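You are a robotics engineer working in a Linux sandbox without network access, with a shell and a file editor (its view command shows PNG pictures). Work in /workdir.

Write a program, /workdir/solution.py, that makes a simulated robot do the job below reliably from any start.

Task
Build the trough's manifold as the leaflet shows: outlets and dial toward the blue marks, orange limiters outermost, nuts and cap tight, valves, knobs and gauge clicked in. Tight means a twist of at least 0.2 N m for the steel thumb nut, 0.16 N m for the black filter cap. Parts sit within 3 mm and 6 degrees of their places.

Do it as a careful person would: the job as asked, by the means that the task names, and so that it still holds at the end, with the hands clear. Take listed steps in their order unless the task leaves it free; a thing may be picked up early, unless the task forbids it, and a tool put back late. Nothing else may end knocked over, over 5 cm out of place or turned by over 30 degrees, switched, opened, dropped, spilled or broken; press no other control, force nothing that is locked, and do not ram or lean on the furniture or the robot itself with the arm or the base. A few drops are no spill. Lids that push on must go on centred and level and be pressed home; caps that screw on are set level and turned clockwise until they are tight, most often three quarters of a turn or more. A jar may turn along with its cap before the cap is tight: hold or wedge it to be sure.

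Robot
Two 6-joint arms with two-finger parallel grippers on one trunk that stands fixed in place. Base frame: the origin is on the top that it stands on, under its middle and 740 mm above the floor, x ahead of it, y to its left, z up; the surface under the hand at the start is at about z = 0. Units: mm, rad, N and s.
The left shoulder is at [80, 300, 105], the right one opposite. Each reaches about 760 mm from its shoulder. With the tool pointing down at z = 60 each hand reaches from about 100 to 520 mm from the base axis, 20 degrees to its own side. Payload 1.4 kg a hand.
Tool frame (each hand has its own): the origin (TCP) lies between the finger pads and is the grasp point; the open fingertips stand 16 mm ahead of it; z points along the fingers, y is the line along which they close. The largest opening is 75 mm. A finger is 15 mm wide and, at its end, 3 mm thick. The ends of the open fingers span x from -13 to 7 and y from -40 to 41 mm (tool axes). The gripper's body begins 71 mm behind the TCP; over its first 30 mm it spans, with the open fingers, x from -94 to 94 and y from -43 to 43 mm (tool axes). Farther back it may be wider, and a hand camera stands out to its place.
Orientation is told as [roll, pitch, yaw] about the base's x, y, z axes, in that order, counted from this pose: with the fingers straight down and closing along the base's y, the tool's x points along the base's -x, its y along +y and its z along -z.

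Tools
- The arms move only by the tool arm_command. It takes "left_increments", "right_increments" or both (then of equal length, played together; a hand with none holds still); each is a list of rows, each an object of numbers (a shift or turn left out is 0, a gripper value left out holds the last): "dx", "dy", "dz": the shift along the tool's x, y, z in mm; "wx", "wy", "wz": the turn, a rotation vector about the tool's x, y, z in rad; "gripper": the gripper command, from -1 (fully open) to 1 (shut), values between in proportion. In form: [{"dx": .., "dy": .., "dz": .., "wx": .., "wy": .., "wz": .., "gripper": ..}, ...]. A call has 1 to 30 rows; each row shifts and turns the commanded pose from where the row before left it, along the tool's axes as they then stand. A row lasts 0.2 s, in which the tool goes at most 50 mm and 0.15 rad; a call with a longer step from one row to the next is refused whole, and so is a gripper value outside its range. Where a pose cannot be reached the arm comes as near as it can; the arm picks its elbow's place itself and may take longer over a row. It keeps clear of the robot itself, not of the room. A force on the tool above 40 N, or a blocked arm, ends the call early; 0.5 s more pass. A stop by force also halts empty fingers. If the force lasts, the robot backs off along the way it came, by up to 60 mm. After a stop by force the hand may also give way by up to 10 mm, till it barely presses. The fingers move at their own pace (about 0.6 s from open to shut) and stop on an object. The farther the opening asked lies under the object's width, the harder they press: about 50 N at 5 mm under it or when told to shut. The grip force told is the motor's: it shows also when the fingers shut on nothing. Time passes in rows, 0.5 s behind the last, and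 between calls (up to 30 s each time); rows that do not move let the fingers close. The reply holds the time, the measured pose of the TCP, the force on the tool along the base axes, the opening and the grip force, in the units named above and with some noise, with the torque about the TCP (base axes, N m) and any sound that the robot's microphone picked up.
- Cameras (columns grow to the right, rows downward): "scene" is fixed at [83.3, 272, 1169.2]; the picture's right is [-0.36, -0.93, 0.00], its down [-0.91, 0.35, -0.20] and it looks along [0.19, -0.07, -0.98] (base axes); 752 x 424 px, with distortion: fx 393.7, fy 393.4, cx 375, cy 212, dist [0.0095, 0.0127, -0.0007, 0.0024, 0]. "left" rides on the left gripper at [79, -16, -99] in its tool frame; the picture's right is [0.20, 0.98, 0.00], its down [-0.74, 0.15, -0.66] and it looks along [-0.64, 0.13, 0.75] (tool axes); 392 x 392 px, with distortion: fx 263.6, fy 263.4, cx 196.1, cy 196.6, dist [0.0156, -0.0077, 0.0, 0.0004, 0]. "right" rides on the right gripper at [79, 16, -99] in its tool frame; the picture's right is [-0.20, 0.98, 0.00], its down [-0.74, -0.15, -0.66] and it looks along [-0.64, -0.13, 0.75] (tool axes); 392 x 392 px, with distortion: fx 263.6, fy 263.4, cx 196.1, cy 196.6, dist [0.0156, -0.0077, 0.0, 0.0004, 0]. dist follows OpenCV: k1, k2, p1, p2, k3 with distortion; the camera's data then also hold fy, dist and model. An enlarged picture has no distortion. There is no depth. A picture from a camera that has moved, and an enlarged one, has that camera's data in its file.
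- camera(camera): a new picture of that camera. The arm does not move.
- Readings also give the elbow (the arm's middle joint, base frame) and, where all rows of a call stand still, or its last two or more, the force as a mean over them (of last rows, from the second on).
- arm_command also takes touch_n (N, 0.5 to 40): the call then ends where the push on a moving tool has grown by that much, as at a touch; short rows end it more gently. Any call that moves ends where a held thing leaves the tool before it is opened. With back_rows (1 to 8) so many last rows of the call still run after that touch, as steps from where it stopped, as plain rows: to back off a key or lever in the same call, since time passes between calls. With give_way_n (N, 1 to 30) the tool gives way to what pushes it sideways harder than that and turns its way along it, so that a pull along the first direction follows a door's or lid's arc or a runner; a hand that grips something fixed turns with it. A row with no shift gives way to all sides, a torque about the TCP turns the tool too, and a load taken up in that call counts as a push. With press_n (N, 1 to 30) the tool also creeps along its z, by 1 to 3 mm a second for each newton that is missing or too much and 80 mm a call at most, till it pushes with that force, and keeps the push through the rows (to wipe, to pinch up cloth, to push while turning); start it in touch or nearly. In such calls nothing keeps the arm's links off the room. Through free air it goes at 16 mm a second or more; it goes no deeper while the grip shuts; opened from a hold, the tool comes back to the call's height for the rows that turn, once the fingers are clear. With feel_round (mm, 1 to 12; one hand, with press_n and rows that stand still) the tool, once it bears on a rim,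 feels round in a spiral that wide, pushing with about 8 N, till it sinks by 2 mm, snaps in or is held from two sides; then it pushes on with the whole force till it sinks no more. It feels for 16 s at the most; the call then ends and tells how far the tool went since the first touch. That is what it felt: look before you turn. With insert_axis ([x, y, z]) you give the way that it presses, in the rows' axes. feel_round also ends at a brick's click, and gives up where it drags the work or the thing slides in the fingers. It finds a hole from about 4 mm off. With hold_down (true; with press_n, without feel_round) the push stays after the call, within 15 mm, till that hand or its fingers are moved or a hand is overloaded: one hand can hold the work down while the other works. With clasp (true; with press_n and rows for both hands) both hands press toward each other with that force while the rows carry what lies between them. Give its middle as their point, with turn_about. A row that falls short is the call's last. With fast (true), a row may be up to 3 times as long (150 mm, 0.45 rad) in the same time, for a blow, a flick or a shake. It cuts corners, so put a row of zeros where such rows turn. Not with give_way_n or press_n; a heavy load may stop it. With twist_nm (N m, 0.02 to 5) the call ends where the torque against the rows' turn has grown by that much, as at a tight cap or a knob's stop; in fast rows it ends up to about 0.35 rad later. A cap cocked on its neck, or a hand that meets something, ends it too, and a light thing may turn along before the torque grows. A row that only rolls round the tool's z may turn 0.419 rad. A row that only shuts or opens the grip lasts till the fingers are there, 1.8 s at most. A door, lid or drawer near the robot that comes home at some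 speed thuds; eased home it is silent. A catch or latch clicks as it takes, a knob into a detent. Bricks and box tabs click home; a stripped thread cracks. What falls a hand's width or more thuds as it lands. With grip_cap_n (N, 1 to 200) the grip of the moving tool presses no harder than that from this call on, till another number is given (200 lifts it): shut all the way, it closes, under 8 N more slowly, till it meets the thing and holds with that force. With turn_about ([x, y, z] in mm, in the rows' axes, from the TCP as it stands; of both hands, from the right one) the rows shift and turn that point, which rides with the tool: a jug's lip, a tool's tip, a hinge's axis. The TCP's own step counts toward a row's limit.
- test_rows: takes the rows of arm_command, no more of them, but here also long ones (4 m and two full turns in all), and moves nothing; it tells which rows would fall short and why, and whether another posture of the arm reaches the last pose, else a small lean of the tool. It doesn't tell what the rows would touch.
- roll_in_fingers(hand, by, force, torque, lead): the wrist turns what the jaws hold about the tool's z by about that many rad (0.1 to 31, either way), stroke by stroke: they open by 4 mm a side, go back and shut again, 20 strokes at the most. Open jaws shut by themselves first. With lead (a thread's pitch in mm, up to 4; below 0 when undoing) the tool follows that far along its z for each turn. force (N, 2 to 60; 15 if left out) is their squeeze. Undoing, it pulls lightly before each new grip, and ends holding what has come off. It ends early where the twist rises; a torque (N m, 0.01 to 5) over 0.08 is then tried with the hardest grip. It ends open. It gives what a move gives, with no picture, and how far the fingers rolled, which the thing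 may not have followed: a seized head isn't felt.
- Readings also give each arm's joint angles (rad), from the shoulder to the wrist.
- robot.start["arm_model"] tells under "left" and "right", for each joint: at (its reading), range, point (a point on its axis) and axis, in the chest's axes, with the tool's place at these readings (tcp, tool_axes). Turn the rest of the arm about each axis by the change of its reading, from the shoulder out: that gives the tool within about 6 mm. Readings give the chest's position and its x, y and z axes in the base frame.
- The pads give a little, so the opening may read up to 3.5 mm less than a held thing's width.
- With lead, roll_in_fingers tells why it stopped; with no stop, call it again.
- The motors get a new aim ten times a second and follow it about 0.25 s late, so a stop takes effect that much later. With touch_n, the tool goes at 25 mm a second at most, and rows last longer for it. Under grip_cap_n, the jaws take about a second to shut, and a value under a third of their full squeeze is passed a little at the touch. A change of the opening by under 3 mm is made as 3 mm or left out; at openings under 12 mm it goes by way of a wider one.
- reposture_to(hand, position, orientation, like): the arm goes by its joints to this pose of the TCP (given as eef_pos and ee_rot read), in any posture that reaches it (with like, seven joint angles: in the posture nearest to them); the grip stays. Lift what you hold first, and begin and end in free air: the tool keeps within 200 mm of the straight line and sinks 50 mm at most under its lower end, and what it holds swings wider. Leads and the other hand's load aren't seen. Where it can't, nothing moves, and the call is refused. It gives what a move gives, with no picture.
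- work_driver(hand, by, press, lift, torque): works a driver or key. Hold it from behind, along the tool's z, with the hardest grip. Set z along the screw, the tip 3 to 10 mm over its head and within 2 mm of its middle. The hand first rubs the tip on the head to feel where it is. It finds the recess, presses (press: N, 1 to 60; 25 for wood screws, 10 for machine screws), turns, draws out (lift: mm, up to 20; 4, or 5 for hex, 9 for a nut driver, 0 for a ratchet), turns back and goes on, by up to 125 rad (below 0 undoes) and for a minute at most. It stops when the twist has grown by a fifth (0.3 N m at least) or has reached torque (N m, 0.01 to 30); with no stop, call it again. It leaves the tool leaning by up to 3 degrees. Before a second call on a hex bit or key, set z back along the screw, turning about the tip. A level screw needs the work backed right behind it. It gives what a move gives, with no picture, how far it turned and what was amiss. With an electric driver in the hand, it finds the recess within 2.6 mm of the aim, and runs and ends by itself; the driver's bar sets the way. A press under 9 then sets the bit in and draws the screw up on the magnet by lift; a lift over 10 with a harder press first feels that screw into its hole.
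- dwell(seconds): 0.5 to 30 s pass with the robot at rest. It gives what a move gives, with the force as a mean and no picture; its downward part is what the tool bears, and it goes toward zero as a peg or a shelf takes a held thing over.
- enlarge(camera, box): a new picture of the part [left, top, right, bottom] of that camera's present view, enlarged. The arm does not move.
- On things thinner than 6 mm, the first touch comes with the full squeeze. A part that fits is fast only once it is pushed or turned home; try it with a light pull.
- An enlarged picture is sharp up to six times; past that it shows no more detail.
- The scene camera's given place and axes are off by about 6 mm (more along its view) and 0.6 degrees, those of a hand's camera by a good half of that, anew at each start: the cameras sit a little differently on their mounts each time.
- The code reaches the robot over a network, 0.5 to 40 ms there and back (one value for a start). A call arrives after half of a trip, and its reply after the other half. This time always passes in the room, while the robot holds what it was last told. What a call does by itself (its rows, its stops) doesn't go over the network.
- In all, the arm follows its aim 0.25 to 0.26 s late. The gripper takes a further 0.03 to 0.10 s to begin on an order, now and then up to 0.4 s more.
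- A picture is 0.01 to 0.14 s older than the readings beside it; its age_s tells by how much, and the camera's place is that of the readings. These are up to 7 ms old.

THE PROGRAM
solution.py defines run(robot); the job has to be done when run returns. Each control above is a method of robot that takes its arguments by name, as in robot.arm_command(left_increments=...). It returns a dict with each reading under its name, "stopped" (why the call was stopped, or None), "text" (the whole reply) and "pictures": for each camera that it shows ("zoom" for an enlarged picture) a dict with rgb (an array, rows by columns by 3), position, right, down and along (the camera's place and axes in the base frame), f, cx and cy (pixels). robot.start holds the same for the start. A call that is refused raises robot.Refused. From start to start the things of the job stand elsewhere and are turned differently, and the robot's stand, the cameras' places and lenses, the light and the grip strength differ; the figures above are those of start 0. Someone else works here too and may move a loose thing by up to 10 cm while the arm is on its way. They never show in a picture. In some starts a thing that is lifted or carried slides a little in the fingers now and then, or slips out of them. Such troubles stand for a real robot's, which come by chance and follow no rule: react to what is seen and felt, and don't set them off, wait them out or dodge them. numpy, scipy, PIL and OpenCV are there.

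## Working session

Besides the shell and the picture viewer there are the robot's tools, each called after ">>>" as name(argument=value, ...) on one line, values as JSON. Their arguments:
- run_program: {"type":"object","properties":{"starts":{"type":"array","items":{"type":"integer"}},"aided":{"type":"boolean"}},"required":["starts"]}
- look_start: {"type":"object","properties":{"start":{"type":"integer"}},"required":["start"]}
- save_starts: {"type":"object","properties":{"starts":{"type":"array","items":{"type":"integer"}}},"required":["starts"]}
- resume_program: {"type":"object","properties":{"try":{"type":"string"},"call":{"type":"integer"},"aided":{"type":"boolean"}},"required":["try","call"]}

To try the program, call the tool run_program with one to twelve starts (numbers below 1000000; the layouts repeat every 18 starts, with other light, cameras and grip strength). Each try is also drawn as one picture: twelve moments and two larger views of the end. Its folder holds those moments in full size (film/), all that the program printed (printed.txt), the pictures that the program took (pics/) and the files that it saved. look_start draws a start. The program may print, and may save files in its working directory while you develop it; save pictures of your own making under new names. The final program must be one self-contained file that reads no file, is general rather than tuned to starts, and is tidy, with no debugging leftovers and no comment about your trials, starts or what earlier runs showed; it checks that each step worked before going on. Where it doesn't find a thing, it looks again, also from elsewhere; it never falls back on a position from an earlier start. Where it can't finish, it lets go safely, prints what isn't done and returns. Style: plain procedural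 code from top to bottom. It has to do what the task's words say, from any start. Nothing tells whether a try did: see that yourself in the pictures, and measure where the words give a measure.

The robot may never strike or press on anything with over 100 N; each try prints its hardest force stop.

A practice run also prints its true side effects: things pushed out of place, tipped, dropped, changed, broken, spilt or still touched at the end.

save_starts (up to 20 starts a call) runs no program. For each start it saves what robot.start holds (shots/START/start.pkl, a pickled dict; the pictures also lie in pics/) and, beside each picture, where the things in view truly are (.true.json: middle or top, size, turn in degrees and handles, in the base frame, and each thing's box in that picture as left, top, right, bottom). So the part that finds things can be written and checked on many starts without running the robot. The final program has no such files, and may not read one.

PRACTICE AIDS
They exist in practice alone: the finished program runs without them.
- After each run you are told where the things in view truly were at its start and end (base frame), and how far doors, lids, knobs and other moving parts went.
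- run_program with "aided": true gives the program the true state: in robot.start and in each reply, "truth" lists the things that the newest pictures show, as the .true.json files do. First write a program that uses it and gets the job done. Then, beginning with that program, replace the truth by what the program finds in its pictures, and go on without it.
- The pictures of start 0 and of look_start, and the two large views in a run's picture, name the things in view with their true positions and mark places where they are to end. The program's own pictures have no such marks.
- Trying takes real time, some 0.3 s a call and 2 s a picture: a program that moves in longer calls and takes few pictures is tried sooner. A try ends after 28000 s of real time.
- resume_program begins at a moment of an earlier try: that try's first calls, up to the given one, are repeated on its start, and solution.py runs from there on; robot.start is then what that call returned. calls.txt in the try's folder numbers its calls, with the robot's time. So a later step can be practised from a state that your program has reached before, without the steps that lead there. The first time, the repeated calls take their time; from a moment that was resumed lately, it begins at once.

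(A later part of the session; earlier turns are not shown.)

```bash
cd /workdir && cat src/p3_see.py src/p4_parts.py src/p5_setup.py
```

```text
# ---------------------------------------------------------------- shapes

def lathe(colour, corners, marks=(), hidden=(), place=(0, 0, 0), axes=np.eye(3), bore=0):
    """A round piece, from its corners as (height, radius).

    Each corner shows as a circle, but for those numbered in hidden; marks are further circles.
    """
    rings = [corner for i, corner in enumerate(corners) if i not in hidden] + list(marks)
    z, r = np.array(corners, float).T
    return Record(colour=colour, z=z, r=r, rings=np.array(rings, float).reshape(-1, 2), bore=bore,
                  p=np.array(place, float), R=axes)


def shape(pieces, lines=(), boxes=()):
    """Round pieces, straight edges (pairs of points) and solid boxes (pairs of corners)."""
    return Record(pieces=pieces, lines=np.array(lines, float).reshape(-1, 2, 3),
                  boxes=np.array(boxes, float).reshape(-1, 2, 3))


def joined(placed, reach=np.inf):
    """One shape from several placed ones, without the pieces that lie out of reach of its origin."""
    pieces = [Record(**dict(vars(piece), p=p + R @ piece.p, R=R @ piece.R))
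              for form, p, R in placed for piece in form.pieces]
    return shape([piece for piece in pieces if length(piece.p[:2]) < reach],
                 np.vstack([p + form.lines @ R.T for form, p, R in placed]),
                 np.vstack([p + form.boxes for form, p, _ in placed]))


def is_inside(form, points, depth=0.25):
    inside = np.zeros(points.shape[:-1], bool)
    for piece in form.pieces:
        x, y, z = np.moveaxis((points - piece.p) @ piece.R, -1, 0)
        out = x * x + y * y
        near = (out < (piece.r.max() - depth) ** 2) & (out >= piece.bore ** 2)
        radius = np.minimum(np.interp(z[near] - depth, piece.z, piece.r, 0, 0),
                            np.interp(z[near] + depth, piece.z, piece.r, 0, 0))
        inside[near] |= np.sqrt(out[near]) < radius - depth
    for low, high in form.boxes:
        inside |= ((points > low + depth) & (points < high - depth)).all(-1)
    return inside


def in_fingers(points, width, margin):
    """Whether points, given in the tool's axes, lie in a finger."""
    x, z, out = points[..., 0], points[..., 2], abs(points[..., 1]) - width / 2
    thick = np.interp(z, [-75, -52, -9, 16], [24, 22, 8, 3])
    back = np.interp(z, [-56, -42, 16], [-96, -60, -8])
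    return ((z < 16 + margin) & (z > -75) & (x < 7 + margin) & (x > back - margin)
            & (out > -margin) & (out < thick + margin))


def edges_of(form, eye, spacing):
    """Points on the edges of a shape as seen from eye, with the edges' directions."""
    points, directions = [], []
    stretches = list(form.lines)
    for piece in form.pieces:
        for z, r in piece.rings:
            count = int(np.clip(2 * np.pi * r / spacing, 12, 72))
            frames = piece.R @ rot(2, np.arange(count) * 2 * np.pi / count)
            points.append(piece.p + frames @ [r, 0, z])
            directions.append(frames[:, :, 1])
        local = (eye - piece.p) @ piece.R
        for z0, z1, r0, r1 in zip(piece.z, piece.z[1:], piece.r, piece.r[1:]):
            if z1 - z0 > 2.5 and r0 == r1 and length(local[:2]) > 1.5 * r0:
                for side in (1, -1):
                    frame = piece.R @ rot(2, heading(local) + side * np.arccos(r0 / length(local[:2])))
                    stretches.append([piece.p + frame @ [r0, 0, z0], piece.p + frame @ [r0, 0, z1]])
    for a, b in stretches:
        count = int(np.clip(length(b - a) / spacing, 2, 60))
        points.append(a + (np.arange(count)[:, None] + 0.5) / count * (b - a))
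        directions.append(np.tile(unit(b - a), (count, 1)))
    return np.vstack(points), np.vstack(directions)


# ---------------------------------------------------------------- pictures

def camera_pose(arm, q, errors=None):
    """The true pose of a hand's camera when the motors read q."""
    errors = arm.errors if errors is None else errors
    p, R = tool_pose(arm, true_angles(arm, q, errors))
    return p + R @ (arm.mount_p + errors[12:15]), R @ turn(errors[15:18]) @ arm.mount_R


def picture_axes(picture):
    left, _, right = np.linalg.svd(np.array([picture["right"], picture["down"], picture["along"]]).T)
    return left @ right


def slopes_of(rgb, blur):
    smooth = cv2.GaussianBlur(np.log(rgb.astype(np.float32) + 25), (0, 0), blur)
    return [cv2.Sobel(smooth, cv2.CV_32F, 1 - k, k, ksize=3) / 8 for k in (0, 1)]


def hues_of(rgb):
    """Redness and blueness against green, and brightness, on a log scale."""
    red, green, blue = np.moveaxis(np.log(rgb.astype(np.float32) + 8), -1, 0)
    return np.stack([red - green, blue - green, green], -1)


def learn_wood(view):
    """Notes the bench top's colour in this camera; all other colours are judged against it."""
    hues = hues_of(view.rgb[::4, ::4]).reshape(-1, 3)
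    view.arm.wood_pixels.append(hues[(abs(hues[:, :2] - [0.23, -0.48]) < [0.17, 0.27]).all(1)])
    pixels = np.vstack(view.arm.wood_pixels)
    if len(pixels) > 500:
        view.arm.wood = np.median(pixels, 0)


def colours_of(arm, rgb):
    """For each colour, how well each pixel has it, from 0 to 1."""
    red, blue, light = np.moveaxis(hues_of(rgb) - np.float32(arm.wood), -1, 0)

    def ramp(value, none, full):
        return np.clip((value - none) / (full - none), 0, 1)

    sky = ramp(blue - red, 0.8, 1.05) * ramp(red, -0.25, -0.35) * ramp(blue, 0.3, 0.45)
    grey = ramp(blue, 0.12, 0.28) * ramp(red, 0.08, -0.02) * ramp(red, -0.65, -0.5) * (1 - sky)
    maps = {"blue": sky,
            "green": ramp(red, -0.35, -0.55) * ramp(blue, 0.3, 0.18),
            "orange": ramp(red, 0.22, 0.36) * ramp(blue, -0.85, -0.65) * ramp(light, -1.5, -1.2),
            "brass": ramp(blue, -0.25, -0.55) * ramp(red, 0.7, 0.5) * ramp(red, -0.4, -0.3),
            "white": grey * ramp(light, -0.6, -0.1), "black": grey * ramp(light, -0.45, -0.8), "grey": grey}
    maps.update(bright=np.maximum(maps["green"], maps["orange"]), hole=ramp(light, -1.2, -1.8))
    return maps


def view_of(arm, picture):
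    """A picture without distortion, with the true pose of its camera."""
    rgb, f = picture["rgb"], picture["f"]
    if picture.get("dist") is not None:
        ideal = np.array([[f, 0, picture["cx"]], [0, f, picture["cy"]], [0, 0, 1]])
        rgb = cv2.undistort(rgb, ideal, np.array(picture["dist"], float))
    R = picture_axes(picture) @ arm.mount_R.T
    view = Record(arm=arm, rgb=rgb, f=f, centre=np.array([picture["cx"], picture["cy"]]) - 0.5,
                  read=solve(arm, np.array(picture["position"]) - R @ arm.mount_p, R), width=arm.width)
    view.slope, view.small, view.range = slopes_of(rgb, 1.0), {}, 300
    place_view(view)
    return view


def place_view(view):
    view.p, view.R = camera_pose(view.arm, view.read)
    view.tool_p, view.tool_R = tool_pose(view.arm, true_angles(view.arm, view.read))


def photo(arm):
    view = view_of(arm, world.robot.camera(camera=arm.name)["pictures"][arm.name])
    learn_wood(view)
    return view


def close_up(arm, point, radius):
    """An enlarged picture of what lies within radius of a point."""
    p, R = camera_pose(arm, arm.read)
    local = (point - p) @ R
    half = float(np.clip(arm.f * radius * length(local) / local[2] ** 2, 30, 190))
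    u, v = np.clip(arm.centre + arm.f * local[:2] / local[2], half, 392 - half).tolist()
    reply = world.robot.enlarge(camera=arm.name, box=[u - half, v - half, u + half, v + half])
    view = view_of(arm, reply["pictures"]["zoom"])
    view.range = length(local)
    return view


def project(view, points):
    local = (points - view.p) @ view.R
    return view.centre + view.f * local[..., :2] / np.maximum(local[..., 2:], 1)


def in_picture(view, pixels, border=3):
    return ((pixels > border) & (pixels < np.array(view.rgb.shape[1::-1]) - 1 - border)).all(-1)


def behind_fingers(view, points, margin=1.5):
    """Whether a finger stands between the camera and these points."""
    eye, local = (view.p - view.tool_p) @ view.tool_R, (points - view.tool_p) @ view.tool_R
    reach = np.minimum(length(local - eye) - 2 * margin - 1, 200)[..., None, None]
    rays = eye + unit(local - eye)[..., None, :] * (60 + (reach - 60) * np.linspace(0, 1, 48)[:, None])
    seen = (points - view.p) @ view.R
    return in_fingers(rays, view.width, margin).any(-1) | (seen[..., 1] > 0.35 * seen[..., 2])


def sample(image, pixels):
    pixels = pixels.astype(np.float32)
    return cv2.remap(image, pixels[..., 0], pixels[..., 1], cv2.INTER_LINEAR,
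                     borderMode=cv2.BORDER_REPLICATE)


# ---------------------------------------------------------------- fitting shapes to pictures

def outline(view, form, p, R, covers=(), spacing=9):
    """The edges of a placed shape that a view should show: points, pixels and normals."""
    points, directions = edges_of(form, (view.p - p) @ R, spacing * view.range / view.f)
    points, directions = p + points @ R.T, directions @ R.T
    shown = in_picture(view, project(view, points))
    shown[shown] = ~behind_fingers(view, points[shown])
    screens = [(form, p, R, np.geomspace(0.6, 60, 26), 0.25)]
    screens += [(*cover, np.arange(1, 110, 2.0), -0.5) for cover in covers]
    for screen, screen_p, screen_R, steps, depth in screens:
        rays = points[shown, None] + unit(view.p - points[shown])[:, None] * steps[:, None]
        shown[shown] = ~is_inside(screen, (rays - screen_p) @ screen_R, depth).any(1)
    points, pixels = points[shown], project(view, points[shown])
    tangents = unit(project(view, points + 0.01 * directions[shown]) - pixels)
    return points, pixels, tangents[:, ::-1] * [1, -1]


def patches(view, form, p, R):
    """Pixels well within each round piece of a placed shape, with the piece's colour."""
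    found = []
    for piece in form.pieces:
        z = np.interp([0.1, 0.5, 0.9], [0, 1], piece.z[[0, -1]])
        rings = np.c_[0.8 * np.interp(z, piece.z, piece.r), 0 * z, z]
        points = piece.p + apply(rot(2, np.arange(8) * np.pi / 4)[:, None], rings).reshape(-1, 3) @ piece.R.T
        rays = points[:, None] + unit((view.p - p) @ R - points)[:, None] * np.arange(2, 50, 3)[:, None]
        points = points[~is_inside(shape([other for other in form.pieces if other is not piece]), rays).any(1)]
        points = p + points @ R.T
        pixels = project(view, points[~behind_fingers(view, points)])
        found.append((piece.colour, pixels[in_picture(view, pixels)]))
    return found


def edges_near(view, pixels, normals, reach):
    """Along each pixel's normal: where edges lie that run its way, and how clear they are."""
    steps = np.arange(-int(reach) - 2, int(reach) + 3)
    probes = pixels[:, None] + steps[:, None] * normals[:, None]
    gx, gy = (sample(slope, probes) for slope in view.slope)
    nx, ny = normals.T[:, :, None, None]
    across, along = length(gx * nx + gy * ny), length(gx * ny - gy * nx)
    before, here, after = across[:, :-2], across[:, 1:-1], across[:, 2:]
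    peaks = (here >= before) & (here > after) & (here > 0.015) & (here > 1.8 * along[:, 1:-1])
    places = steps[1:-1] + peaks * 0.5 * (before - after) / np.minimum(before - 2 * here + after, -1e-9)
    return places, peaks * here / (here + 0.03)


def small_maps(view, shrink):
    """A shrunk view: how strongly edges run in each of eight directions, and its colours."""
    if shrink not in view.small:
        rgb = cv2.resize(view.rgb, None, fx=1 / shrink, fy=1 / shrink, interpolation=cv2.INTER_AREA)
        gx, gy = slopes_of(rgb, 0.6)
        xx, xy, yy = (gx * gx).sum(2), (gx * gy).sum(2), (gy * gy).sum(2)
        strength = np.sqrt(xx + yy)
        ridge = np.maximum(strength - 0.8 * cv2.GaussianBlur(strength, (0, 0), 2), 0)
        ridge = ridge ** 2 / (ridge ** 2 + 0.03 ** 2)
        double_angle = np.arctan2(2 * xy, xx - yy)
        maps = colours_of(view.arm, rgb)
        for k in range(8):
            fitting = ridge * np.maximum(np.cos(double_angle - k * np.pi / 4), 0) ** 2
            fitting = cv2.GaussianBlur(fitting.astype(np.float32), (0, 0), 0.8)
            maps[k] = 1.5 * fitting - 0.7 * cv2.blur(fitting, (15, 15))
        view.small[shrink] = maps
    return view.small[shrink]


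def slide_search(view, form, p, R, within, covers=(), grain=0.6):
    """Slides a shape over the picture by up to within mm; returns the best score and its place."""
    pixel_size = min((p - view.p) @ view.R[:, 2], view.range) / view.f
    shrink = int(np.clip(round(grain / pixel_size), 1, 8))
    _, pixels, normals = outline(view, form, p, R, covers, 3 * shrink)
    if len(pixels) < 12:
        return 0.0, p
    directions = np.rint(heading(normals) * 8 / np.pi).astype(int) % 8
    groups = [(k, pixels[directions == k], 1 / (len(pixels) + 10)) for k in range(8)]
    coloured = patches(view, form, p, R)
    groups += [(colour, some, 0.4 / (sum(len(group) for _, group in coloured) + 4)) for colour, some in coloured]
    n = int(min(within / pixel_size / shrink, 90)) + 1
    maps, total = small_maps(view, shrink), np.zeros((2 * n + 1, 2 * n + 1), np.float32)
    for key, some, weight in groups:
        padded = np.pad(maps[key] * np.float32(weight), ((n, n + 1), (n, n + 1)))
        for u, v in ((some + 0.5) / shrink).astype(int):
            total += padded[v:v + 2 * n + 1, u:u + 2 * n + 1]
    v, u = np.unravel_index(total.argmax(), total.shape)
    return total[v, u], p + view.R[:, :2] @ [u - n, v - n] * shrink * pixel_size


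def refine(views, form, p, R, prior, spread, covers=(), slack=1.0):
    """Draws a shape's outline onto the edges in the views, from up to about slack mm off.

    prior is the expected pose; spread tells how far the shape may be off it in x, y, z and in its turn.
    Returns the pose, its certainty, and the share and the number of outline points that were met.
    """
    stiffness = np.diag(1 / np.square(spread))
    pixel_size = views[0].range / views[0].f
    for blur in np.geomspace(np.clip(slack / pixel_size, 2, 12), 1, 6):
        slopes, places, clearness, counts = [], [], [], []
        for view in views:
            points, pixels, normals = outline(view, form, p, R, covers, max(7, 2 * blur))
            if len(points):
                local = (points - view.p) @ view.R
                inward = -(normals * local[:, :2]).sum(1) / local[:, 2]
                pull = np.c_[normals, inward] * view.f / local[:, 2:] @ view.R.T
                slopes.append(np.c_[pull, np.cross(points - p, pull)])
                near = edges_near(view, pixels, normals, 2.5 * blur)
                places.append(near[0])
                clearness.append(near[1])
                crowded = (length(pixels[:, None] - pixels) < 6) & (abs(normals @ normals.T) > 0.8)
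                counts.append(1 / crowded.sum(1))
        if sum(map(len, slopes)) < 10:
            return Record(p=p, R=R, share=0.0, count=0, certainty=np.zeros((6, 6)))
        slopes, places, clearness = np.vstack(slopes), np.vstack(places), np.vstack(clearness)
        counts = np.concatenate(counts)
        off, step = np.r_[prior[0] - p, turn_vector(prior[1] @ R.T)], np.zeros(6)
        for _ in range(8):
            weights = clearness * np.exp(-0.5 * np.square((places - (slopes @ step)[:, None]) / blur))
            weights *= (counts / blur ** 2 / (weights.sum(1) + 0.25))[:, None]
            certainty = slopes.T * weights.sum(1) @ slopes
            step = np.linalg.solve(certainty + stiffness, slopes.T @ (weights * places).sum(1) + stiffness @ off)
        p, R = p + step[:3], turn(step[3:]) @ R
    met = counts[((abs(places - (slopes @ step)[:, None]) < 1.4) & (clearness > 0)).any(1)].sum()
    return Record(p=p, R=R, share=met / (counts.sum() + 5), count=met, certainty=certainty)


def colour_share(view, form, p, R):
    """How much of a placed shape has its colours in the view."""
    maps = small_maps(view, 2)
    values = [sample(maps[colour], (some[None] + 0.5) / 2 - 0.5)[0]
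              for colour, some in patches(view, form, p, R) if len(some)]
    return float(np.concatenate(values).mean()) if values else 0.0


def find_shape(view, form, poses, within, spread, covers=(), tries=3):
    """The best fit of a shape within so many mm of any of the given poses."""
    slid = sorted((slide_search(view, form, p, R, within, covers) + (p, R) for p, R in poses),
                  key=lambda found: -found[0])
    fits = [refine([view], form, start, R, (p, R), spread, covers, slack)
            for score, start, p, R in slid[:tries] if score > 0.7 * slid[0][0] or score == slid[0][0]
            for slack in (1.2, 0.6)]
    best = max(fits, key=lambda fit: fit.share)
    best.colour = colour_share(view, form, best.p, best.R)
    return best


# ---------------------------------------------------------------- the parts

def rectangle(x, y, z, dx, dy):
    corners = [(x - dx, y - dy, z), (x + dx, y - dy, z), (x + dx, y + dy, z), (x - dx, y + dy, z)]
    return list(zip(corners, corners[1:] + corners[:1]))


SHAPES = {
    "limiter": shape([lathe("bright", [(0, 7.85), (16.2, 7.85), (17.8, 6.6)], [(17.8, 2.9), (8.9, 7.85)])]),
    "knob": shape([lathe("blue", [(0, 17.5), (12.65, 17.5), (15, 15.55)], [(15, 7.06)])]),
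    "cap": shape([lathe("black", [(0, 18.5), (25.7, 18.5), (28, 16.55)])]),
    "filter": shape([lathe("grey", [(0, 8.2), (1.2, 9.5), (5.5, 9.5), (35, 9.5)], hidden=[0, 3]),
                     lathe("white", [(35, 9.55), (38.3, 9.55), (40, 8.05)])]),
    "valve": shape([lathe("white", [(0, 6.5), (1.5, 8), (9, 8), (9, 12), (21.5, 12), (23, 10.5)], [(4.5, 8)]),
                    lathe("brass", [(23, 6.8), (26.7, 6.8), (26.7, 3.9), (35.7, 3.9), (37, 2.6)])]),
    "nut": shape([lathe("grey", [(0, 7.5), (22, 7.5), (22, 12.5), (32, 12.5), (33, 11.5)], [(33, 3.3), (0, 4.5)])]),
    "gauge": shape([lathe("brass", [(0, 6.45), (1.3, 7.95), (9.3, 7.95), (9.3, 10.95), (14.5, 10.95), (14.5, 5.9),
                                    (22, 5.9)], hidden=[6]),
                    lathe("black", [(-10.6, 18.07), (-8.4, 20), (8.7, 20), (10.8, 18.07)],
                          place=(0, 0, 42), axes=rot(1, np.pi / 2))]),
}
SIZES = {"limiter": (18, 8), "knob": (15, 17.5), "cap": (28, 18.5), "filter": (40, 9.5),
         "valve": (37, 12), "nut": (33, 12.5), "gauge": (62, 20), "pipe": (54, 0)}
WEIGHTS = {"limiter": 0, "knob": 0.1, "cap": 0.1, "filter": 0.1, "valve": 0.2, "nut": 0.6, "gauge": 0.6, "pipe": 6}
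FILTER_Y, GAUGE_Y, OUTLET_Y, LUG_Y = 118, 66.6, [16.5, -29.5, -75.5, -121.5], [175, -175]
RIM, BOARD_TOP, HOLDER_TOP = 54, 12, 16
# The two holder blocks beside the board: x, y and half their length.
HOLDERS = [(110, 303, 27.3), (80, -345, 100)]
# The things of the next workplace, to the right: stretches with their radius and height.
NEIGHBOURS = [((30, -625), (130, -625), 100, 114), ((80, -600), (80, -1200), 92, 114),
              ((-85, -670), (-85, -1200), 45, 45)]


def pipe_shape():
    pieces = [lathe("brass", [(26, 14.2), (53, 14.1)], [(53, 12.35), (51.4, 11)], [0], (0, FILTER_Y, 0), bore=12.3)]
    pieces += [lathe("brass", [(26, 12.3), (RIM, 12.3)], [(RIM, 9.9), (52.4, 8.5)], [0], (0, y, 0), bore=9.9)
               for y in [GAUGE_Y] + OUTLET_Y]
    pieces += [lathe("brass", [(0, 10.8), (4.3, 10.8)], [(4.3, 3.9)], [0], (0, y, 0)) for y in LUG_Y]
    for colour, corners in (("brass", [(13, 8.9), (30.2, 8.9)]), ("blue", [(30.2, 7.9), (34.9, 7.9)])):
        pieces += [lathe(colour, corners, [], [0], (0, y, 13), rot(1, -np.pi / 2)) for y in OUTLET_Y]
    straps = [((x, side * 143, 4.3), (x, side * 168, 4.3)) for x in (8.9, -8.9) for side in (1, -1)]
    return shape(pieces, straps, [[(-13, -141, 0), (13, 141, 26)], [(-8, -170, 0), (8, 170, 5.5)]])


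def board_shape():
    studs = [lathe("grey", [(0, 3), (22.3, 3), (23.8, 2.05)], [], [1], (0, y, 0)) for y in LUG_Y]
    marks = [line for y in OUTLET_Y for line in rectangle(-48.4, y - 0.4, 0.2, 8.2, 12.2)]
    return shape(studs, rectangle(-8.2, 0, -0.5, 52.1, 199.8) + marks)


SHAPES.update(pipe=pipe_shape(), board=board_shape())


# ---------------------------------------------------------------- what is known of the bench

def make_arm(start, name):
    side = 1 if name == "left" else -1
    picture = start["pictures"][name]
    p = np.array(start[name + "_eef_pos"])
    R = Rotation.from_euler("xyz", start[name + "_ee_rot"]).as_matrix() @ DOWN
    return Record(name=name, side=side, base=np.array([60.0, 300 * side, 0]), errors=ERROR_MEAN.copy(),
                  mount_p=np.array([79, -16.4 * side, -99.25]), mount_R=R.T @ picture_axes(picture),
                  f=picture["f"], centre=np.array([picture["cx"], picture["cy"]]),
                  aim=None, held=None, wood=np.array([0.2, -0.38, 4.8]), wood_pixels=[])


def set_up(robot):
    world.__dict__.clear()
    world.robot, world.random, world.heard = robot, np.random.default_rng(1), ""
    world.bench, world.board, world.pipe = None, None, None
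    world.parts, world.sightings, world.photos = [], [], []
    world.arms = left, right = make_arm(robot.start, "left"), make_arm(robot.start, "right")
    left.other, right.other = right, left
    take_readings(robot.start)
    for arm in world.arms:
        arm.aim = arm.read.copy()


def on_board(x, y, z=0.0):
    """A point given from the middle between the two studs, on the board's top."""
    return world.board.p + world.board.R @ [x, y, z]


def obstacles(skip=()):
    """Blocks for the robot's own feet, the fixed things on the bench and the parts."""
    blocks = [block((0, 0), (0, 0), 50, 90), block((0, 0), (-10, 0), 35, 900)]
    for arm in world.arms:
        blocks += [block(arm.base, arm.base, 45, 150), block(arm.base - 85 * Y, arm.base + 85 * Y, 40, 8)]
    if world.bench is not None:
        blocks += slabs() + [block(on_board(0, y), on_board(0, y), 3, BOARD_TOP + 24) for y in LUG_Y]
        blocks += blocks_at(world.bench, NEIGHBOURS)
    for part in world.parts:
        if part.p is not None and not any(part is other for other in skip):
            blocks += part_blocks(part)
    return blocks


def blocks_at(pose, stretches):
    """Blocks from stretches (a, b, radius, top) that are given in the axes of a pose."""
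    return [block(pose.p + pose.R[:, :2] @ a, pose.p + pose.R[:, :2] @ b, radius, pose.p[2] + top)
            for a, b, radius, top in stretches]


def flat_box(x, y, half_x, half_y, top):
    """Stretches that fill a box and its corners."""
    return [((x + side, y - half_y + radius), (x + side, y + half_y - radius), radius, top)
            for side, radius in ((0, half_x), (0.7 * half_x, 0.3 * half_x), (-0.7 * half_x, 0.3 * half_x))]


def slabs():
    """Blocks for the board and the holders."""
    holders = [stretch for x, y, half in HOLDERS for stretch in flat_box(x, y, 25, half, HOLDER_TOP)]
    return blocks_at(world.board, flat_box(-8, 0, 52.5, 200, 0)) + blocks_at(world.bench, holders)


def ground_under(point):
    return max([b[5] for b in slabs() if block_gaps(point * [1, 1, 0], [b]) < 0], default=0)


def part_blocks(part):
    if part.kind == "pipe":
        stretches = [((0, y), (0, y), 12.5, RIM) for y in [GAUGE_Y] + OUTLET_Y]
        stretches += [((0, FILTER_Y), (0, FILTER_Y), 15, RIM), ((0, FILTER_Y), (20, FILTER_Y), 12, 24),
                      ((0, -132), (0, 132), 14, 26), ((0, -175), (0, 175), 11, 4), ((-20, -118), (-20, 13), 16, 22)]
        return blocks_at(part, stretches)
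    tall, radius = SIZES[part.kind]
    axis = part.R[:, 2]
    inset = min(radius * (1 - abs(axis[2])) * 0.8, tall / 2)
    a, b = part.p + axis * inset, part.p + axis * (tall - inset)
    return [block(a, b, radius, max(a[2], b[2]) + min(radius, 12.5) * length(axis[:2]))]


def part_balls(kind):
    """Balls round a part, in its own axes."""
    if kind == "pipe":
        return np.array([[0, y, z, 20] for y in range(-170, 171, 34) for z in (16, 38) if z < 20 or abs(y) < 140]
                        + [[-24, y, 13, 13] for y in OUTLET_Y], float)
    tall, radius = SIZES[kind]
    return np.array([[0, 0, z, radius] for z in (min(radius, tall / 2), max(tall - radius, tall / 2))], float)


def load_balls(arm):
    """Balls round what a hand holds, in the tool's axes."""
    if arm.held is not None:
        balls = part_balls(arm.held.part.kind)
        return np.c_[arm.held.p + balls[:, :3] @ arm.held.R.T, balls[:, 3]]
```

```bash
cd /workdir && cat src/p6_survey.py src/p7_plan.py
```

```text
# ---------------------------------------------------------------- surveying the bench

CELL = 2.5
GRID = np.stack(np.meshgrid(np.arange(-80, 740, CELL), np.arange(-780, 960, CELL), [0], indexing="ij"), -1)[:, :, 0]
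KINDS_BY_COLOUR = {"blue": ["knob"], "green": ["limiter"], "orange": ["limiter"],
                   "grey": ["valve", "nut", "filter"], "black": ["cap", "gauge"]}


def free_pixels(view):
    """A picture that is 1 where no finger is in the way."""
    u, v = np.meshgrid(np.arange(4, 392, 8), np.arange(4, 392, 8))
    rays = np.dstack([(np.dstack([u, v]) - view.centre) / view.f, np.ones(u.shape)])
    free = ~behind_fingers(view, view.p + 300 * rays @ view.R.T, 4)
    return cv2.resize(free.astype(np.float32), (392, 392))


def colours_at(view, points):
    """A view's colours at a grid of points, and where the view shows these well."""
    pixels, rays = project(view, points), points - view.p
    shown = in_picture(view, pixels) & (rays @ view.R[:, 2] > 50) & (-unit(rays)[..., 2] > 0.5)
    shown &= sample(free_pixels(view), pixels) > 0.9
    maps = colours_of(view.arm, sample(cv2.GaussianBlur(view.rgb, (0, 0), 0.7), pixels))
    return {colour: share * shown for colour, share in maps.items()}, shown.astype(np.float32)


def colour_votes(colours, points):
    """From 1 where all photos show one of these colours at a point to -1 where none does."""
    coloured, seen = 0, 0
    for view in world.photos:
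        place_view(view)
        maps, shown = colours_at(view, points)
        coloured, seen = coloured + sum(maps[colour] for colour in colours), seen + shown
    return np.float32((2 * coloured - seen) / (seen + 0.2))


def stencil(test, size):
    """A mask on the grid's cells, size mm to each side, from a test of x and y."""
    x, y = np.meshgrid(*[np.arange(-size, size + 1, CELL)] * 2, indexing="ij")
    return test(x, y).astype(np.float32)


def find_bar(colours, height, half_size, yaws):
    """The place and yaw at which a bar of these colours best fits the photos so far, and how well."""
    signed = colour_votes(colours, GRID + height * Z)
    best = []
    for yaw in np.radians(yaws):
        def outlined(margin):
            return stencil(lambda x, y: (abs(x * np.cos(yaw) + y * np.sin(yaw)) < half_size[0] + margin)
                           & (abs(y * np.cos(yaw) - x * np.sin(yaw)) < half_size[1] + margin), 260)
        inner, band = outlined(0), outlined(35) - outlined(0)
        score = cv2.filter2D(signed, -1, inner / inner.sum() - band / band.sum(), borderType=cv2.BORDER_CONSTANT)
        best.append((score.max(), GRID.reshape(-1, 3)[score.argmax()], rot(2, yaw)))
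    return max(best, key=lambda found: found[0])


def find_board():
    """The long grey board with bare wood round it."""
    colours = ["grey", "blue"] + ["brass"] * (world.pipe is not None and world.pipe.placed)
    score, middle, R = find_bar(colours, BOARD_TOP, (52.5, 200), np.arange(-30, 31, 1.5))
    if score < 0.7:
        raise Trouble("the board was not found")
    world.board = Record(p=middle + R @ [8.2, 0, BOARD_TOP], R=R, in_doubt=False)


def find_bench():
    """Takes the workplace's axes from the board, and finds where the leaflet stands behind it."""
    world.bench = Record(p=world.board.p * [1, 1, 0], R=world.board.R)
    z, y = np.meshgrid(np.arange(8, 50, 3), np.arange(-400, 401, 2), indexing="ij")
    points = np.dstack([LEAFLET_FOOT + LEAFLET_LEAN * z, y, z]) @ world.bench.R.T + world.bench.p
    votes = np.convolve(colour_votes(["grey", "blue"], points).mean(0), np.ones(LEAFLET_HALF + 1), "same")
    world.leaflet_y = y[0, votes.argmax()]


def first_look():
    """Looks about from a safe height."""
    for arm in world.arms:
        glide(arm, line_to(arm, arm.p + 25 * Z, turn(-0.1 * Y) @ arm.R), opening=0)
        for yaw in (0.9, 0, -0.9):
            R = rot(2, yaw * arm.side) @ rot(1, -0.2) @ DOWN
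            travel(arm, solve(arm, arm.base + [215, 0, 325] + R @ TOOL, R))
            world.photos.append(photo(arm))
        park(arm)
    find_board()
    find_bench()


def on_bench(points):
    """Whether a loose part could lie at these points."""
    x, y, _ = np.moveaxis((points - world.bench.p) @ world.bench.R, -1, 0)
    behind_leaflet = (x > LEAFLET_FOOT + 10) & (abs(y - world.leaflet_y) < LEAFLET_HALF - 15)
    at_the_dryer = (y < -535) & (x > -25)
    return (points[..., 0] > -45) & (x < 395) & (y > -610) & (y < 560) & ~behind_leaflet & ~at_the_dryer


def viewpoints(arm, count):
    """Random free postures that hold the camera over the bench, looking down."""
    q = world.random.uniform([-2.2, -1.0, 0.6, 0.2, -0.9, -2.0], [2.2, 1.3, 2.6, 1.45, 0.9, 2.0], (count, 6))
    p, R = tool_pose(arm, q)
    eye, look = p + R @ arm.mount_p, R @ arm.mount_R[:, 2]
    q = q[(eye[:, 2] > 170) & (eye[:, 2] < 380) & (look[:, 2] < -0.72) & (joint_margin(arm, q) > 0.03)]
    return q[clearance(arm, q, 0) > 30]


def would_show(arm, q, points):
    """For each posture and each point, whether the camera would see it well."""
    p, R = tool_pose(arm, q)
    eye = p + R @ arm.mount_p
    rays = points - eye[:, None]
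    x, y, z = np.moveaxis(rays @ (R @ arm.mount_R), -1, 0)
    shown = (np.maximum(abs(x), abs(y)) < 0.62 * z) & (abs(x) > 0.7 * (y + 0.3 * z)) & (y < 0.28 * z)
    shown &= (length(rays) < 460) & (-unit(rays)[..., 2] > 0.62)
    tall = [b for b in obstacles() if b[5] > 60]
    middles, radii = arm_balls(arm, q, 0)
    for share in (0.15, 0.4, 0.7):
        i, j = np.nonzero(shown)
        between = points[j] - share * rays[i, j]
        shown[i, j] = (block_gaps(between, tall) > 0) & (length(between[:, None] - middles[i, -5:]) > 50).all(1)
    return shown


def resting_poses(kind, middle, any_way=False):
    """The ways in which a part may rest with its middle over a point."""
    poses, ground = [], ground_under(middle) if any_way else 0
    for tilt, height in RESTING[kind][:None if any_way else 3 if kind == "valve" else 1]:
        for yaw in np.arange(0, 360, 15 if 0 < tilt < 180 or kind == "pipe" else 360):
            R = rot(2, np.radians(yaw)) @ rot(1, np.radians(tilt))
            poses.append((np.r_[middle[:2], ground + height] - R[:, 2] * SIZES[kind][0] / 2, R))
    return poses


# How each kind can rest, the usual way first: its tilt in degrees and the height of its middle.
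RESTING = {"limiter": [(0, 9), (90, 8), (180, 9)], "knob": [(0, 7.5), (180, 7.5), (90, 17.5)],
           "cap": [(0, 14), (90, 18.5), (180, 14)], "filter": [(0, 20), (90, 9.5), (180, 20)],
           "valve": [(90, 12), (76, 14), (62, 15), (108, 13), (0, 18.5)],
           "nut": [(77, 11), (90, 12.5), (0, 16.5), (180, 16.5)], "gauge": [(90, 11)], "pipe": [(0, 27)]}


def spots(view):
    """Where the view shows a small patch of a part's colour: (strength, colour, place), strongest first."""
    maps, shown = colours_at(view, GRID + 13 * Z)
    allowed = on_bench(GRID) & (shown > 0)
    for arm in world.arms:
        allowed &= (abs(GRID - arm.base)[..., :2] > [30, 90]).any(-1)
    found = []
    for colour in KINDS_BY_COLOUR:
        inner, outer = {"blue": (14, 27), "grey": (9, 26), "black": (16, 32)}.get(colour, (7, 18))
        disc = stencil(lambda x, y: np.hypot(x, y) <= inner, 40)
        sides = []
        for way in np.arange(6) * np.pi / 3:
            arc = stencil(lambda x, y: (abs(np.hypot(x, y) - outer) <= 5) & (abs(wrap(np.arctan2(y, x) - way)) < 0.6), 40)
            sides.append(cv2.filter2D(maps[colour], -1, arc / arc.sum()))
        score = cv2.filter2D(maps[colour], -1, disc / disc.sum()) - np.sort(sides, 0)[-3:].mean(0)
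        peaks = (score == cv2.dilate(score, np.ones((15, 15)))) & (score > 0.42) & allowed
        found += [(score[i, j], colour, GRID[i, j] + 13 * Z) for i, j in np.argwhere(peaks)]
    return sorted(found, key=lambda spot: -spot[0])


def middle_of(kind, p, R):
    return p + R[:, 2] * SIZES[kind][0] / 2


def identify(view, kinds, place, doubt, any_way=False):
    """The part of one of these kinds that rests near a place in a close-up, or None."""
    fits = []
    for kind in kinds:
        fit = find_shape(view, SHAPES[kind], resting_poses(kind, place, any_way), 12 + doubt,
                         [15, 15, 2 + doubt, 0.03 + doubt / 200, 0.03 + doubt / 200, 0.3])
        fit.kind = kind
        fits.append(fit)
    return max(fits, key=lambda fit: fit.share * (0.5 + fit.colour) * min(fit.count, 200) ** 0.3)


# ---------------------------------------------------------------- learning the arms' errors

def is_clear(fit):
    return fit.share > 0.55 and fit.colour > 0.3 and fit.count > 45


def tilt_of(R):
    return np.degrees(np.arccos(R[2, 2].clip(-1, 1)))


def note_sighting(view, fit, colour, any_way):
    """Keeps a part that was seen at rest."""
    tilt, height = min(RESTING[fit.kind], key=lambda rest: abs(rest[0] - tilt_of(fit.R)))
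    height += ground_under(middle_of(fit.kind, fit.p, fit.R)) if any_way else 0
    world.sightings.append(Record(
        arm=view.arm, read=view.read, kind=fit.kind, colour=colour, height=height, tilt=tilt,
        landmark=tilt == RESTING[fit.kind][0][0] and abs(tilt - tilt_of(fit.R)) < 10,
        seen=(middle_of(fit.kind, fit.p, fit.R) - view.p) @ view.R, R=view.R.T @ fit.R,
        weight=fit.share * (0.5 + fit.colour) * fit.count ** 0.5))


def sighted_pose(sighting):
    """Where a sighting puts its part, by what is now known of the arm."""
    eye, axes = camera_pose(sighting.arm, sighting.read)
    ray, R = axes @ sighting.seen, axes @ sighting.R
    return eye + ray * (sighting.height - eye[2]) / ray[2] - R[:, 2] * SIZES[sighting.kind][0] / 2, R


def calibrate(within):
    """Fits both arms' errors so that all sightings of a part, up to within mm apart, agree."""
    sightings = [s for arm in world.arms for s in world.sightings if s.arm is arm and s.landmark]
    if not sightings:
        return
    reads = [np.reshape([s.read for s in sightings if s.arm is arm], (-1, 6)) for arm in world.arms]
    seen, seen_axes, height, tilt, kind = (np.array([getattr(s, key) for s in sightings])
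                                           for key in ("seen", "R", "height", "tilt", "kind"))
    far = length(seen)

    def placed(x):
        errors = ERROR_MEAN + ERROR_SPREAD * x.reshape(2, -1)
        poses = [camera_pose(arm, q, e) for arm, q, e in zip(world.arms, reads, errors)]
        p, R = (np.concatenate(both) for both in zip(*poses))
        rays = apply(R, seen)
        scale = (height - p[:, 2]) / rays[:, 2]
        return (p + rays * scale[:, None])[:, :2], scale, apply(R, seen_axes[..., 2])

    def misses(x):
        ground, scale, axes = placed(x)
        lean = np.where(tilt[:, None] == 0, axes[:, :2], (axes[:, 2:] - np.cos(np.radians(tilt))[:, None]) * [1, 0])
        apart = (ground - same @ ground) / (0.2 + far[:, None] / 600)
        return np.r_[apart.ravel(), (scale - 1) / 0.005, lean.ravel() / 0.02]

    def costs(x):
        miss = misses(x)
        return np.r_[np.sign(miss) * np.sqrt(4 * np.log1p(miss ** 2 / 4)), x]

    x = np.ravel([(arm.errors - ERROR_MEAN) / ERROR_SPREAD for arm in world.arms])
    for rough, reach in ((True, within), (False, within), (False, min(within, 8))):
        ground = placed(x)[0]
        same = (length(ground[:, None] - ground) < reach) & (kind[:, None] == kind)
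        same = same / far ** 2 / (same / far ** 2).sum(1, keepdims=True)
        result = least_squares((lambda x: np.r_[misses(x) / 5, x]) if rough else costs, x,
                               loss="soft_l1" if rough else "linear", ftol=1e-4, max_nfev=15)
        x = result.x
    doubts = np.linalg.inv(result.jac.T @ result.jac)
    for i, arm in enumerate(world.arms):
        own = slice(18 * i, 18 * i + 18)
        arm.errors = ERROR_MEAN + ERROR_SPREAD * x[own]
        arm.doubts = doubts[own, own]
        locate(arm)


# ---------------------------------------------------------------- finding all parts

NEEDED = {("nut", "grey"): 2, ("filter", "grey"): 1, ("cap", "black"): 1, ("limiter", "orange"): 2,
          ("limiter", "green"): 2, ("valve", "grey"): 4, ("knob", "blue"): 4, ("gauge", "black"): 1}


def is_known(point):
    return any(length((middle_of(part.kind, part.p, part.R) - point)[:2]) < 12
               for part in world.parts if part.p is not None and part.kind != "pipe")


def look_about(arm, sought=None):
    """Takes a photo, and a close-up of each spot in it that may be a part, or the sought part."""
    view = photo(arm)
    world.photos.append(view)
    practised = sought or sum(s.arm is arm and s.landmark for s in world.sightings) >= 10
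    places = [(colour, place) for _, colour, place in spots(view)
              if not sought or colour == sought.colour and not is_known(place)]
    for colour, place in places[:10]:
        close = close_up(arm, place, 38)
        fit = identify(close, KINDS_BY_COLOUR[colour], place, 5 if practised else 20, bool(sought))
        if is_clear(fit):
            note_sighting(close, fit, colour, bool(sought))


def bench_cells(middle, radius):
    cells = GRID[4::10, 4::10].reshape(-1, 3)
    return cells[on_bench(cells) & (length(cells - middle) < radius)] + 10 * Z


def sweep(arm, cells, count, sought=None):
    """Looks at these points of the bench from up to count postures."""
    q = viewpoints(arm, 12000)
    shows, wanted, chosen = would_show(arm, q, cells), np.ones(len(cells)), []
    for _ in range(count):
        best = (shows @ wanted).argmax()
        if shows[best].any():
            chosen.append(q[best])
            wanted[shows[best]] *= 0.25
            shows[best] = False
    while chosen:
        goal = chosen.pop(int(np.argmin([abs(posture - arm.q).max() for posture in chosen])))
        try:
            travel(arm, goal, opening=0)
        except Trouble:
            continue
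        rest(0.5)
        look_about(arm, sought)
        if not sought:
            calibrate(22)


def loose_parts(kind, colour):
    return [part for part in world.parts if (part.kind, part.colour) == (kind, colour) and not part.placed]


def gather_parts():
    """Joins the sightings into parts, the best attested first."""
    poses = [sighted_pose(s) for s in world.sightings]
    middles = np.reshape([middle_of(s.kind, *pose) for s, pose in zip(world.sightings, poses)], (-1, 3))
    labels = [(s.kind, s.colour) for s in world.sightings]
    weights = np.array([s.weight for s in world.sightings])
    apart = length(middles[:, None] - middles)
    support = ((apart < 8) & np.array([[a == b for a in labels] for b in labels])) @ weights
    world.parts, taken = [], []
    for i in np.lexsort((-weights, -support.round(3))):
        if (apart[i, taken] > 17).all():
            taken.append(i)
            if len(loose_parts(*labels[i])) < NEEDED[labels[i]]:
                world.parts.append(Record(kind=labels[i][0], colour=labels[i][1], placed=False))
                note_rest(world.parts[-1], *poses[i])
                trace("part", *labels[i], world.parts[-1].p, round(tilt_of(poses[i][1])), round(support[i]))


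def survey():
    """Finds the board and the parts, and learns the arms' errors on the way."""
    first_look()
    for count in (10, 6, 6):
        for arm in world.arms:
            sweep(arm, bench_cells(arm.base, 2000), count)
            find_board()
            find_bench()
        gather_parts()
        if len(world.parts) == sum(NEEDED.values()):
            break
    for (kind, colour), count in [*NEEDED.items(), (("pipe", "brass"), 1)]:
        while len(loose_parts(kind, colour)) < count:
            trace("missing", kind, colour)
            world.parts.append(Record(kind=kind, colour=colour, p=None, last=world.bench.p, placed=False))
    world.pipe = world.parts[-1]
    measure_board()
    find_bench()
    find_pipe()


def photos_of(form, p, R, count):
    """The photos that show most of a placed shape."""
    for view in world.photos:
        place_view(view)
        view.range = length(p - view.p)
    return sorted(world.photos, key=lambda view: -len(outline(view, form, p, R)[0]) / view.range)[:count]


def fit_in_photos(views, form, p, R):
    """A flat-lying shape's pose that suits all these photos, and the share of its outline that they show."""
    spread = [6, 6, 2, 0.005, 0.005, 0.03]
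    fits = [find_shape(view, form, [(p, R)], 9, spread) for view in views]
    weights = np.array([fit.count * fit.share ** 2 + 1e-6 for fit in fits])
    middle = np.average([fit.p for fit in fits], 0, weights)
    yaw = heading(np.average([fit.R[:, 0] for fit in fits], 0, weights))
    share = sum(fit.count for fit in fits) / sum(fit.count / (fit.share + 1e-6) + 5 for fit in fits)
    return Record(p=np.r_[middle[:2], p[2]], R=rot(2, yaw), share=share)


def find_pipe():
    """Finds the long brass bar, then which way round it lies and which socket is which."""
    score, p, R = find_bar(["brass"], 30, (15, 165), np.arange(-90, 90, 2))
    if score < 0.5:
        raise Trouble("the pipe was not found")
    form, fits = SHAPES["pipe"], []
    views = photos_of(form, p, R, 5)
    for way in (0, np.pi):
        poses = [(p, R @ rot(2, way + yaw)) for yaw in np.arange(-0.08, 0.09, 0.02)]
        first = max((find_shape(view, form, poses, 30, [20, 20, 2, 0.005, 0.005, 0.05]) for view in views[:2]),
                    key=lambda fit: fit.share)
        fits += [fit_in_photos(views, form, (first.p + shift * first.R[:, 1]) * [1, 1, 0], first.R)
                 for shift in (-46, 0, 46)]
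    best = max(fits, key=lambda fit: fit.share)
    trace("pipe", [round(float(fit.share), 2) for fit in fits], best.p)
    note_rest(world.pipe, best.p, best.R)


def measure_board():
    board, form = world.board, SHAPES["board"]
    fit = fit_in_photos(photos_of(form, board.p, board.R, 6), form, board.p, board.R)
    trace("board", fit.p, fit.R[:, 0] * 1000, fit.share)
    board.p, board.R = fit.p, fit.R


def look_at(point, distance=200, arms=None, from_way=None):
    """Brings a hand's camera to where it has a free look at a point. Returns that arm."""
    count, options = 1500, []
    for arm in arms or world.arms:
        uniform = world.random.uniform
        R = rot(2, uniform(-np.pi, np.pi, count)) @ rot(1, uniform(-0.8, 0.4, count))
        R = R @ rot(0, uniform(-0.6, 0.6, count)) @ DOWN
        rays = unit(apply(R @ arm.mount_R, uniform([-0.3, -0.5, 1], [0.3, -0.25, 1], (count, 3))))
        far = distance * np.exp(abs(world.random.normal(0, 0.35, count)))
        q, gap = room_for(arm, point - rays * far[:, None] - R @ arm.mount_p, R, arm.width, load_balls(arm))
        costs = far / distance + 0.15 * abs(q - arm.q).max(1) + (0.5 if abs(arm.q - PARKED).max() < 0.2 else 0)
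        costs += length(rays + (Z if from_way is None else from_way))
        free = np.flatnonzero((gap > 20) & (joint_margin(arm, q) > 0.04) & (rays[:, 2] < -0.55))
        free = free[would_show(arm, q[free], point[None])[:, 0]]
        options += [(costs[i], arm, q[i]) for i in free]
    for _, arm, q in sorted(options, key=lambda option: option[0])[:8]:
        try:
            travel(arm, q)
        except Trouble:
            continue
        rest(0.5)
        return arm
    raise Trouble("no camera can get a look at a place")


# ---------------------------------------------------------------- choosing grips

# For each kind: its width in the fingers, the squeeze, and how far up it the fingertips end from above.
GRIPS = {"limiter": (15.7, 25, 9), "knob": (35, 50, 4), "cap": (37, 24, 13), "filter": (19, 20, 26),
         "valve": (24, 50, 13), "nut": (25, 45, 22), "gauge": (40, 50, 34), "pipe": (24.6, 50, 31)}
# For those that have to be stood up: how far up their axis the fingers cross it when they lie.
CROSSING = {"valve": 19, "nut": 27.5, "gauge": 42}
HOVER = 42


def grip(point, lean, depth, width, cost, frame=np.eye(3)):
    """The tool's pose in a part's axes, its fingertips by depth past a point; lean 0 comes from above."""
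    R = frame @ rot(1, -np.radians(lean)) @ DOWN
    return Record(p=point + R[:, 2] * (depth - 16), R=R, width=width, cost=cost)


def flipped(grips):
    """The grips, and the same with the camera on the other side."""
    return grips + [Record(**dict(vars(g), R=g.R @ rot(2, np.pi))) for g in grips]


def grips_for(kind, lying):
    width, _, tips = GRIPS[kind]
    if kind == "pipe":
        return [grip(np.array([0, OUTLET_Y[0], tips + abs(lean) / 7]), lean, 0, width,
                     0.9 * np.sin(yaw) ** 2 + abs(lean) / 60, rot(2, yaw))
                for yaw in np.radians(np.arange(0, 360, 15)) for lean in (0, -12, -24)]
    if not lying and kind == "gauge":
        return flipped([grip(tips * Z, 0, 0, 21.4, 0, rot(2, np.pi / 2)), grip(tips * Z, 0, 0, width, 0.3)])
    if not lying:
        return [grip((tips + 5 + 5.5 * np.sin(np.radians(abs(lean)))) * Z, lean, 5, width, abs(lean) / 25)
                for lean in (0, -10, -20, -30, -38, -45)]
    grips = [grip(CROSSING[kind] * Z, lean, 5.5, width, 0) for lean in np.arange(35, 130, 5)]
    if kind == "gauge":
        grips += [grip(42 * Z, lean, 5.5, width, 0.1, rot(0, spin))
                  for lean in range(45, 136, 15) for spin in (-0.9, -0.45, 0.45, 0.9)]
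    else:
        tall = SIZES[kind][0]
        grips += [grip(tall / 2 * Z, lean, 4.5, tall, 0.6, rot(0, np.pi / 2)) for lean in range(45, 136, 15)]
    return flipped(grips)


def is_lying(part):
    return part.R[2, 2] < 0.8


def spun(p, R, step=10):
    """A pose, turned about its own z in steps, with no cost for any of them."""
    turns = R @ rot(2, np.radians(np.arange(0, 360, step)))
    return Record(p=np.tile(p, (len(turns), 1)), R=turns, cost=np.zeros(len(turns)))


def only(p, R):
    return Record(p=p[None], R=R[None], cost=np.zeros(1))


def same_poses(part):
    """The poses that can't be told from the part's own."""
    if part.kind in ("pipe", "gauge"):
        return only(part.p, part.R)
    if not is_lying(part):
        return spun(part.p, part.R)
    spins = np.array([0, -0.18, 0.18, -0.36, 0.36])
    return Record(p=np.tile(part.p, (5, 1)), R=part.R @ rot(2, spins), cost=1.5 * abs(spins))


def merits(arm, part, poses, grips, play):
    """For each pose of a part and each grip: how well the arm can come down to it, from above 0 to 3."""
    merit = np.zeros((len(poses.p), len(grips)))
    for width in {g.width for g in grips}:
        some = [i for i, g in enumerate(grips) if g.width == width]
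        p = poses.p[:, None] + apply(poses.R[:, None], [grips[i].p for i in some])
        R = poses.R[:, None] @ np.array([grips[i].R for i in some])
        q = solve(arm, p, R)
        margin = joint_margin(arm, q)
        good = margin > 0.025
        if good.any():
            q = np.linspace(q[good], over(arm, q[good], HOVER), 3)
            gap = clearance(arm, q, width + play, skip=[part]).min(0)
            room = clearance(arm, q[0] - SHOULDER_JOINT * 0.02, width + play + 8, skip=[part])
            value = 1 + np.minimum(margin[good] / 0.25, 1) + np.clip(np.minimum(room / 9, gap / 2.5), 0, 1)
            merit[np.ix_(np.arange(len(p)), some)] += np.bincount(np.flatnonzero(good), value * (gap > 0.8),
                                                                  good.size).reshape(good.shape)
    return np.where(merit > 0, np.maximum(merit - poses.cost[:, None] - [g.cost for g in grips], 0.01), 0)


def best_move(arm, part, starts, goals, grips):
    """The best way for an arm to take a part from one of the starts to one of the goals, or None."""
    taking = merits(arm, part, starts, grips, 16)
    usable = np.flatnonzero(taking.any(0))
    if not len(usable):
        return None
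    taking, grips = taking[:, usable], [grips[i] for i in usable]
    setting = merits(arm, part, goals, grips, 8)
    if goals.R[0, 2, 2] > 0.8 > starts.R[0, 2, 2]:
        setting *= [abs(g.R[2, 1]) < 0.01 for g in grips]
    merit = np.minimum(taking.max(0), setting.max(0)) * (0.7 + 0.05 * (taking.max(0) + setting.max(0)))
    if not merit.any():
        return None
    g = merit.argmax()
    i, j = taking[:, g].argmax(), setting[:, g].argmax()
    return Record(arm=arm, part=part, grip=grips[g], merit=merit[g],
                  start=(starts.p[i], starts.R[i]), goal=(goals.p[j], goals.R[j]))


def best_of(moves):
    return max(filter(None, moves), key=lambda move: move.merit, default=None)


def direct_move(part, goals):
    grips = grips_for(part.kind, is_lying(part))
    return best_of(best_move(arm, part, same_poses(part), goals, grips) for arm in world.arms)


def free_spots(part):
    """Points of the bench with room for a part, the roomiest first."""
    points = GRID[::8, ::8].reshape(-1, 3)
    points = points[on_bench(points) & (points[:, 0] > 130)]
    room = np.minimum(block_gaps(points + 5 * Z, obstacles([part])), room_gaps(points + 99 * Z))
    room = np.minimum(room, 70) - 0.12 * abs(np.min([length(points - arm.base) for arm in world.arms], 0) - 310)
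    spots = []
    for i in np.argsort(-room):
        if room[i] > 22 and all(length(points[i] - spot) > 55 for spot in spots):
            spots.append(points[i])
    return spots


def relay_move(part, goals, enough):
    """A move to a free spot on the bench from which the part can then be taken to its goal, or None."""
    best = None
    for spot in free_spots(part)[:40]:
        for p, R in resting_poses(part.kind, spot)[:24:2]:
            staged = Record(**dict(vars(part), p=p, R=R))
            world.parts[:] = [staged if other is part else other for other in world.parts]
            onward = direct_move(staged, goals)
            world.parts[:] = [part if other is staged else other for other in world.parts]
            if onward and (best is None or onward.merit > best.merit):
                move = direct_move(part, same_poses(staged))
                if move:
                    move.merit = min(move.merit, onward.merit)
                    best = move if best is None or move.merit > best.merit else best
        if best and best.merit > enough:
            break
    return best
```

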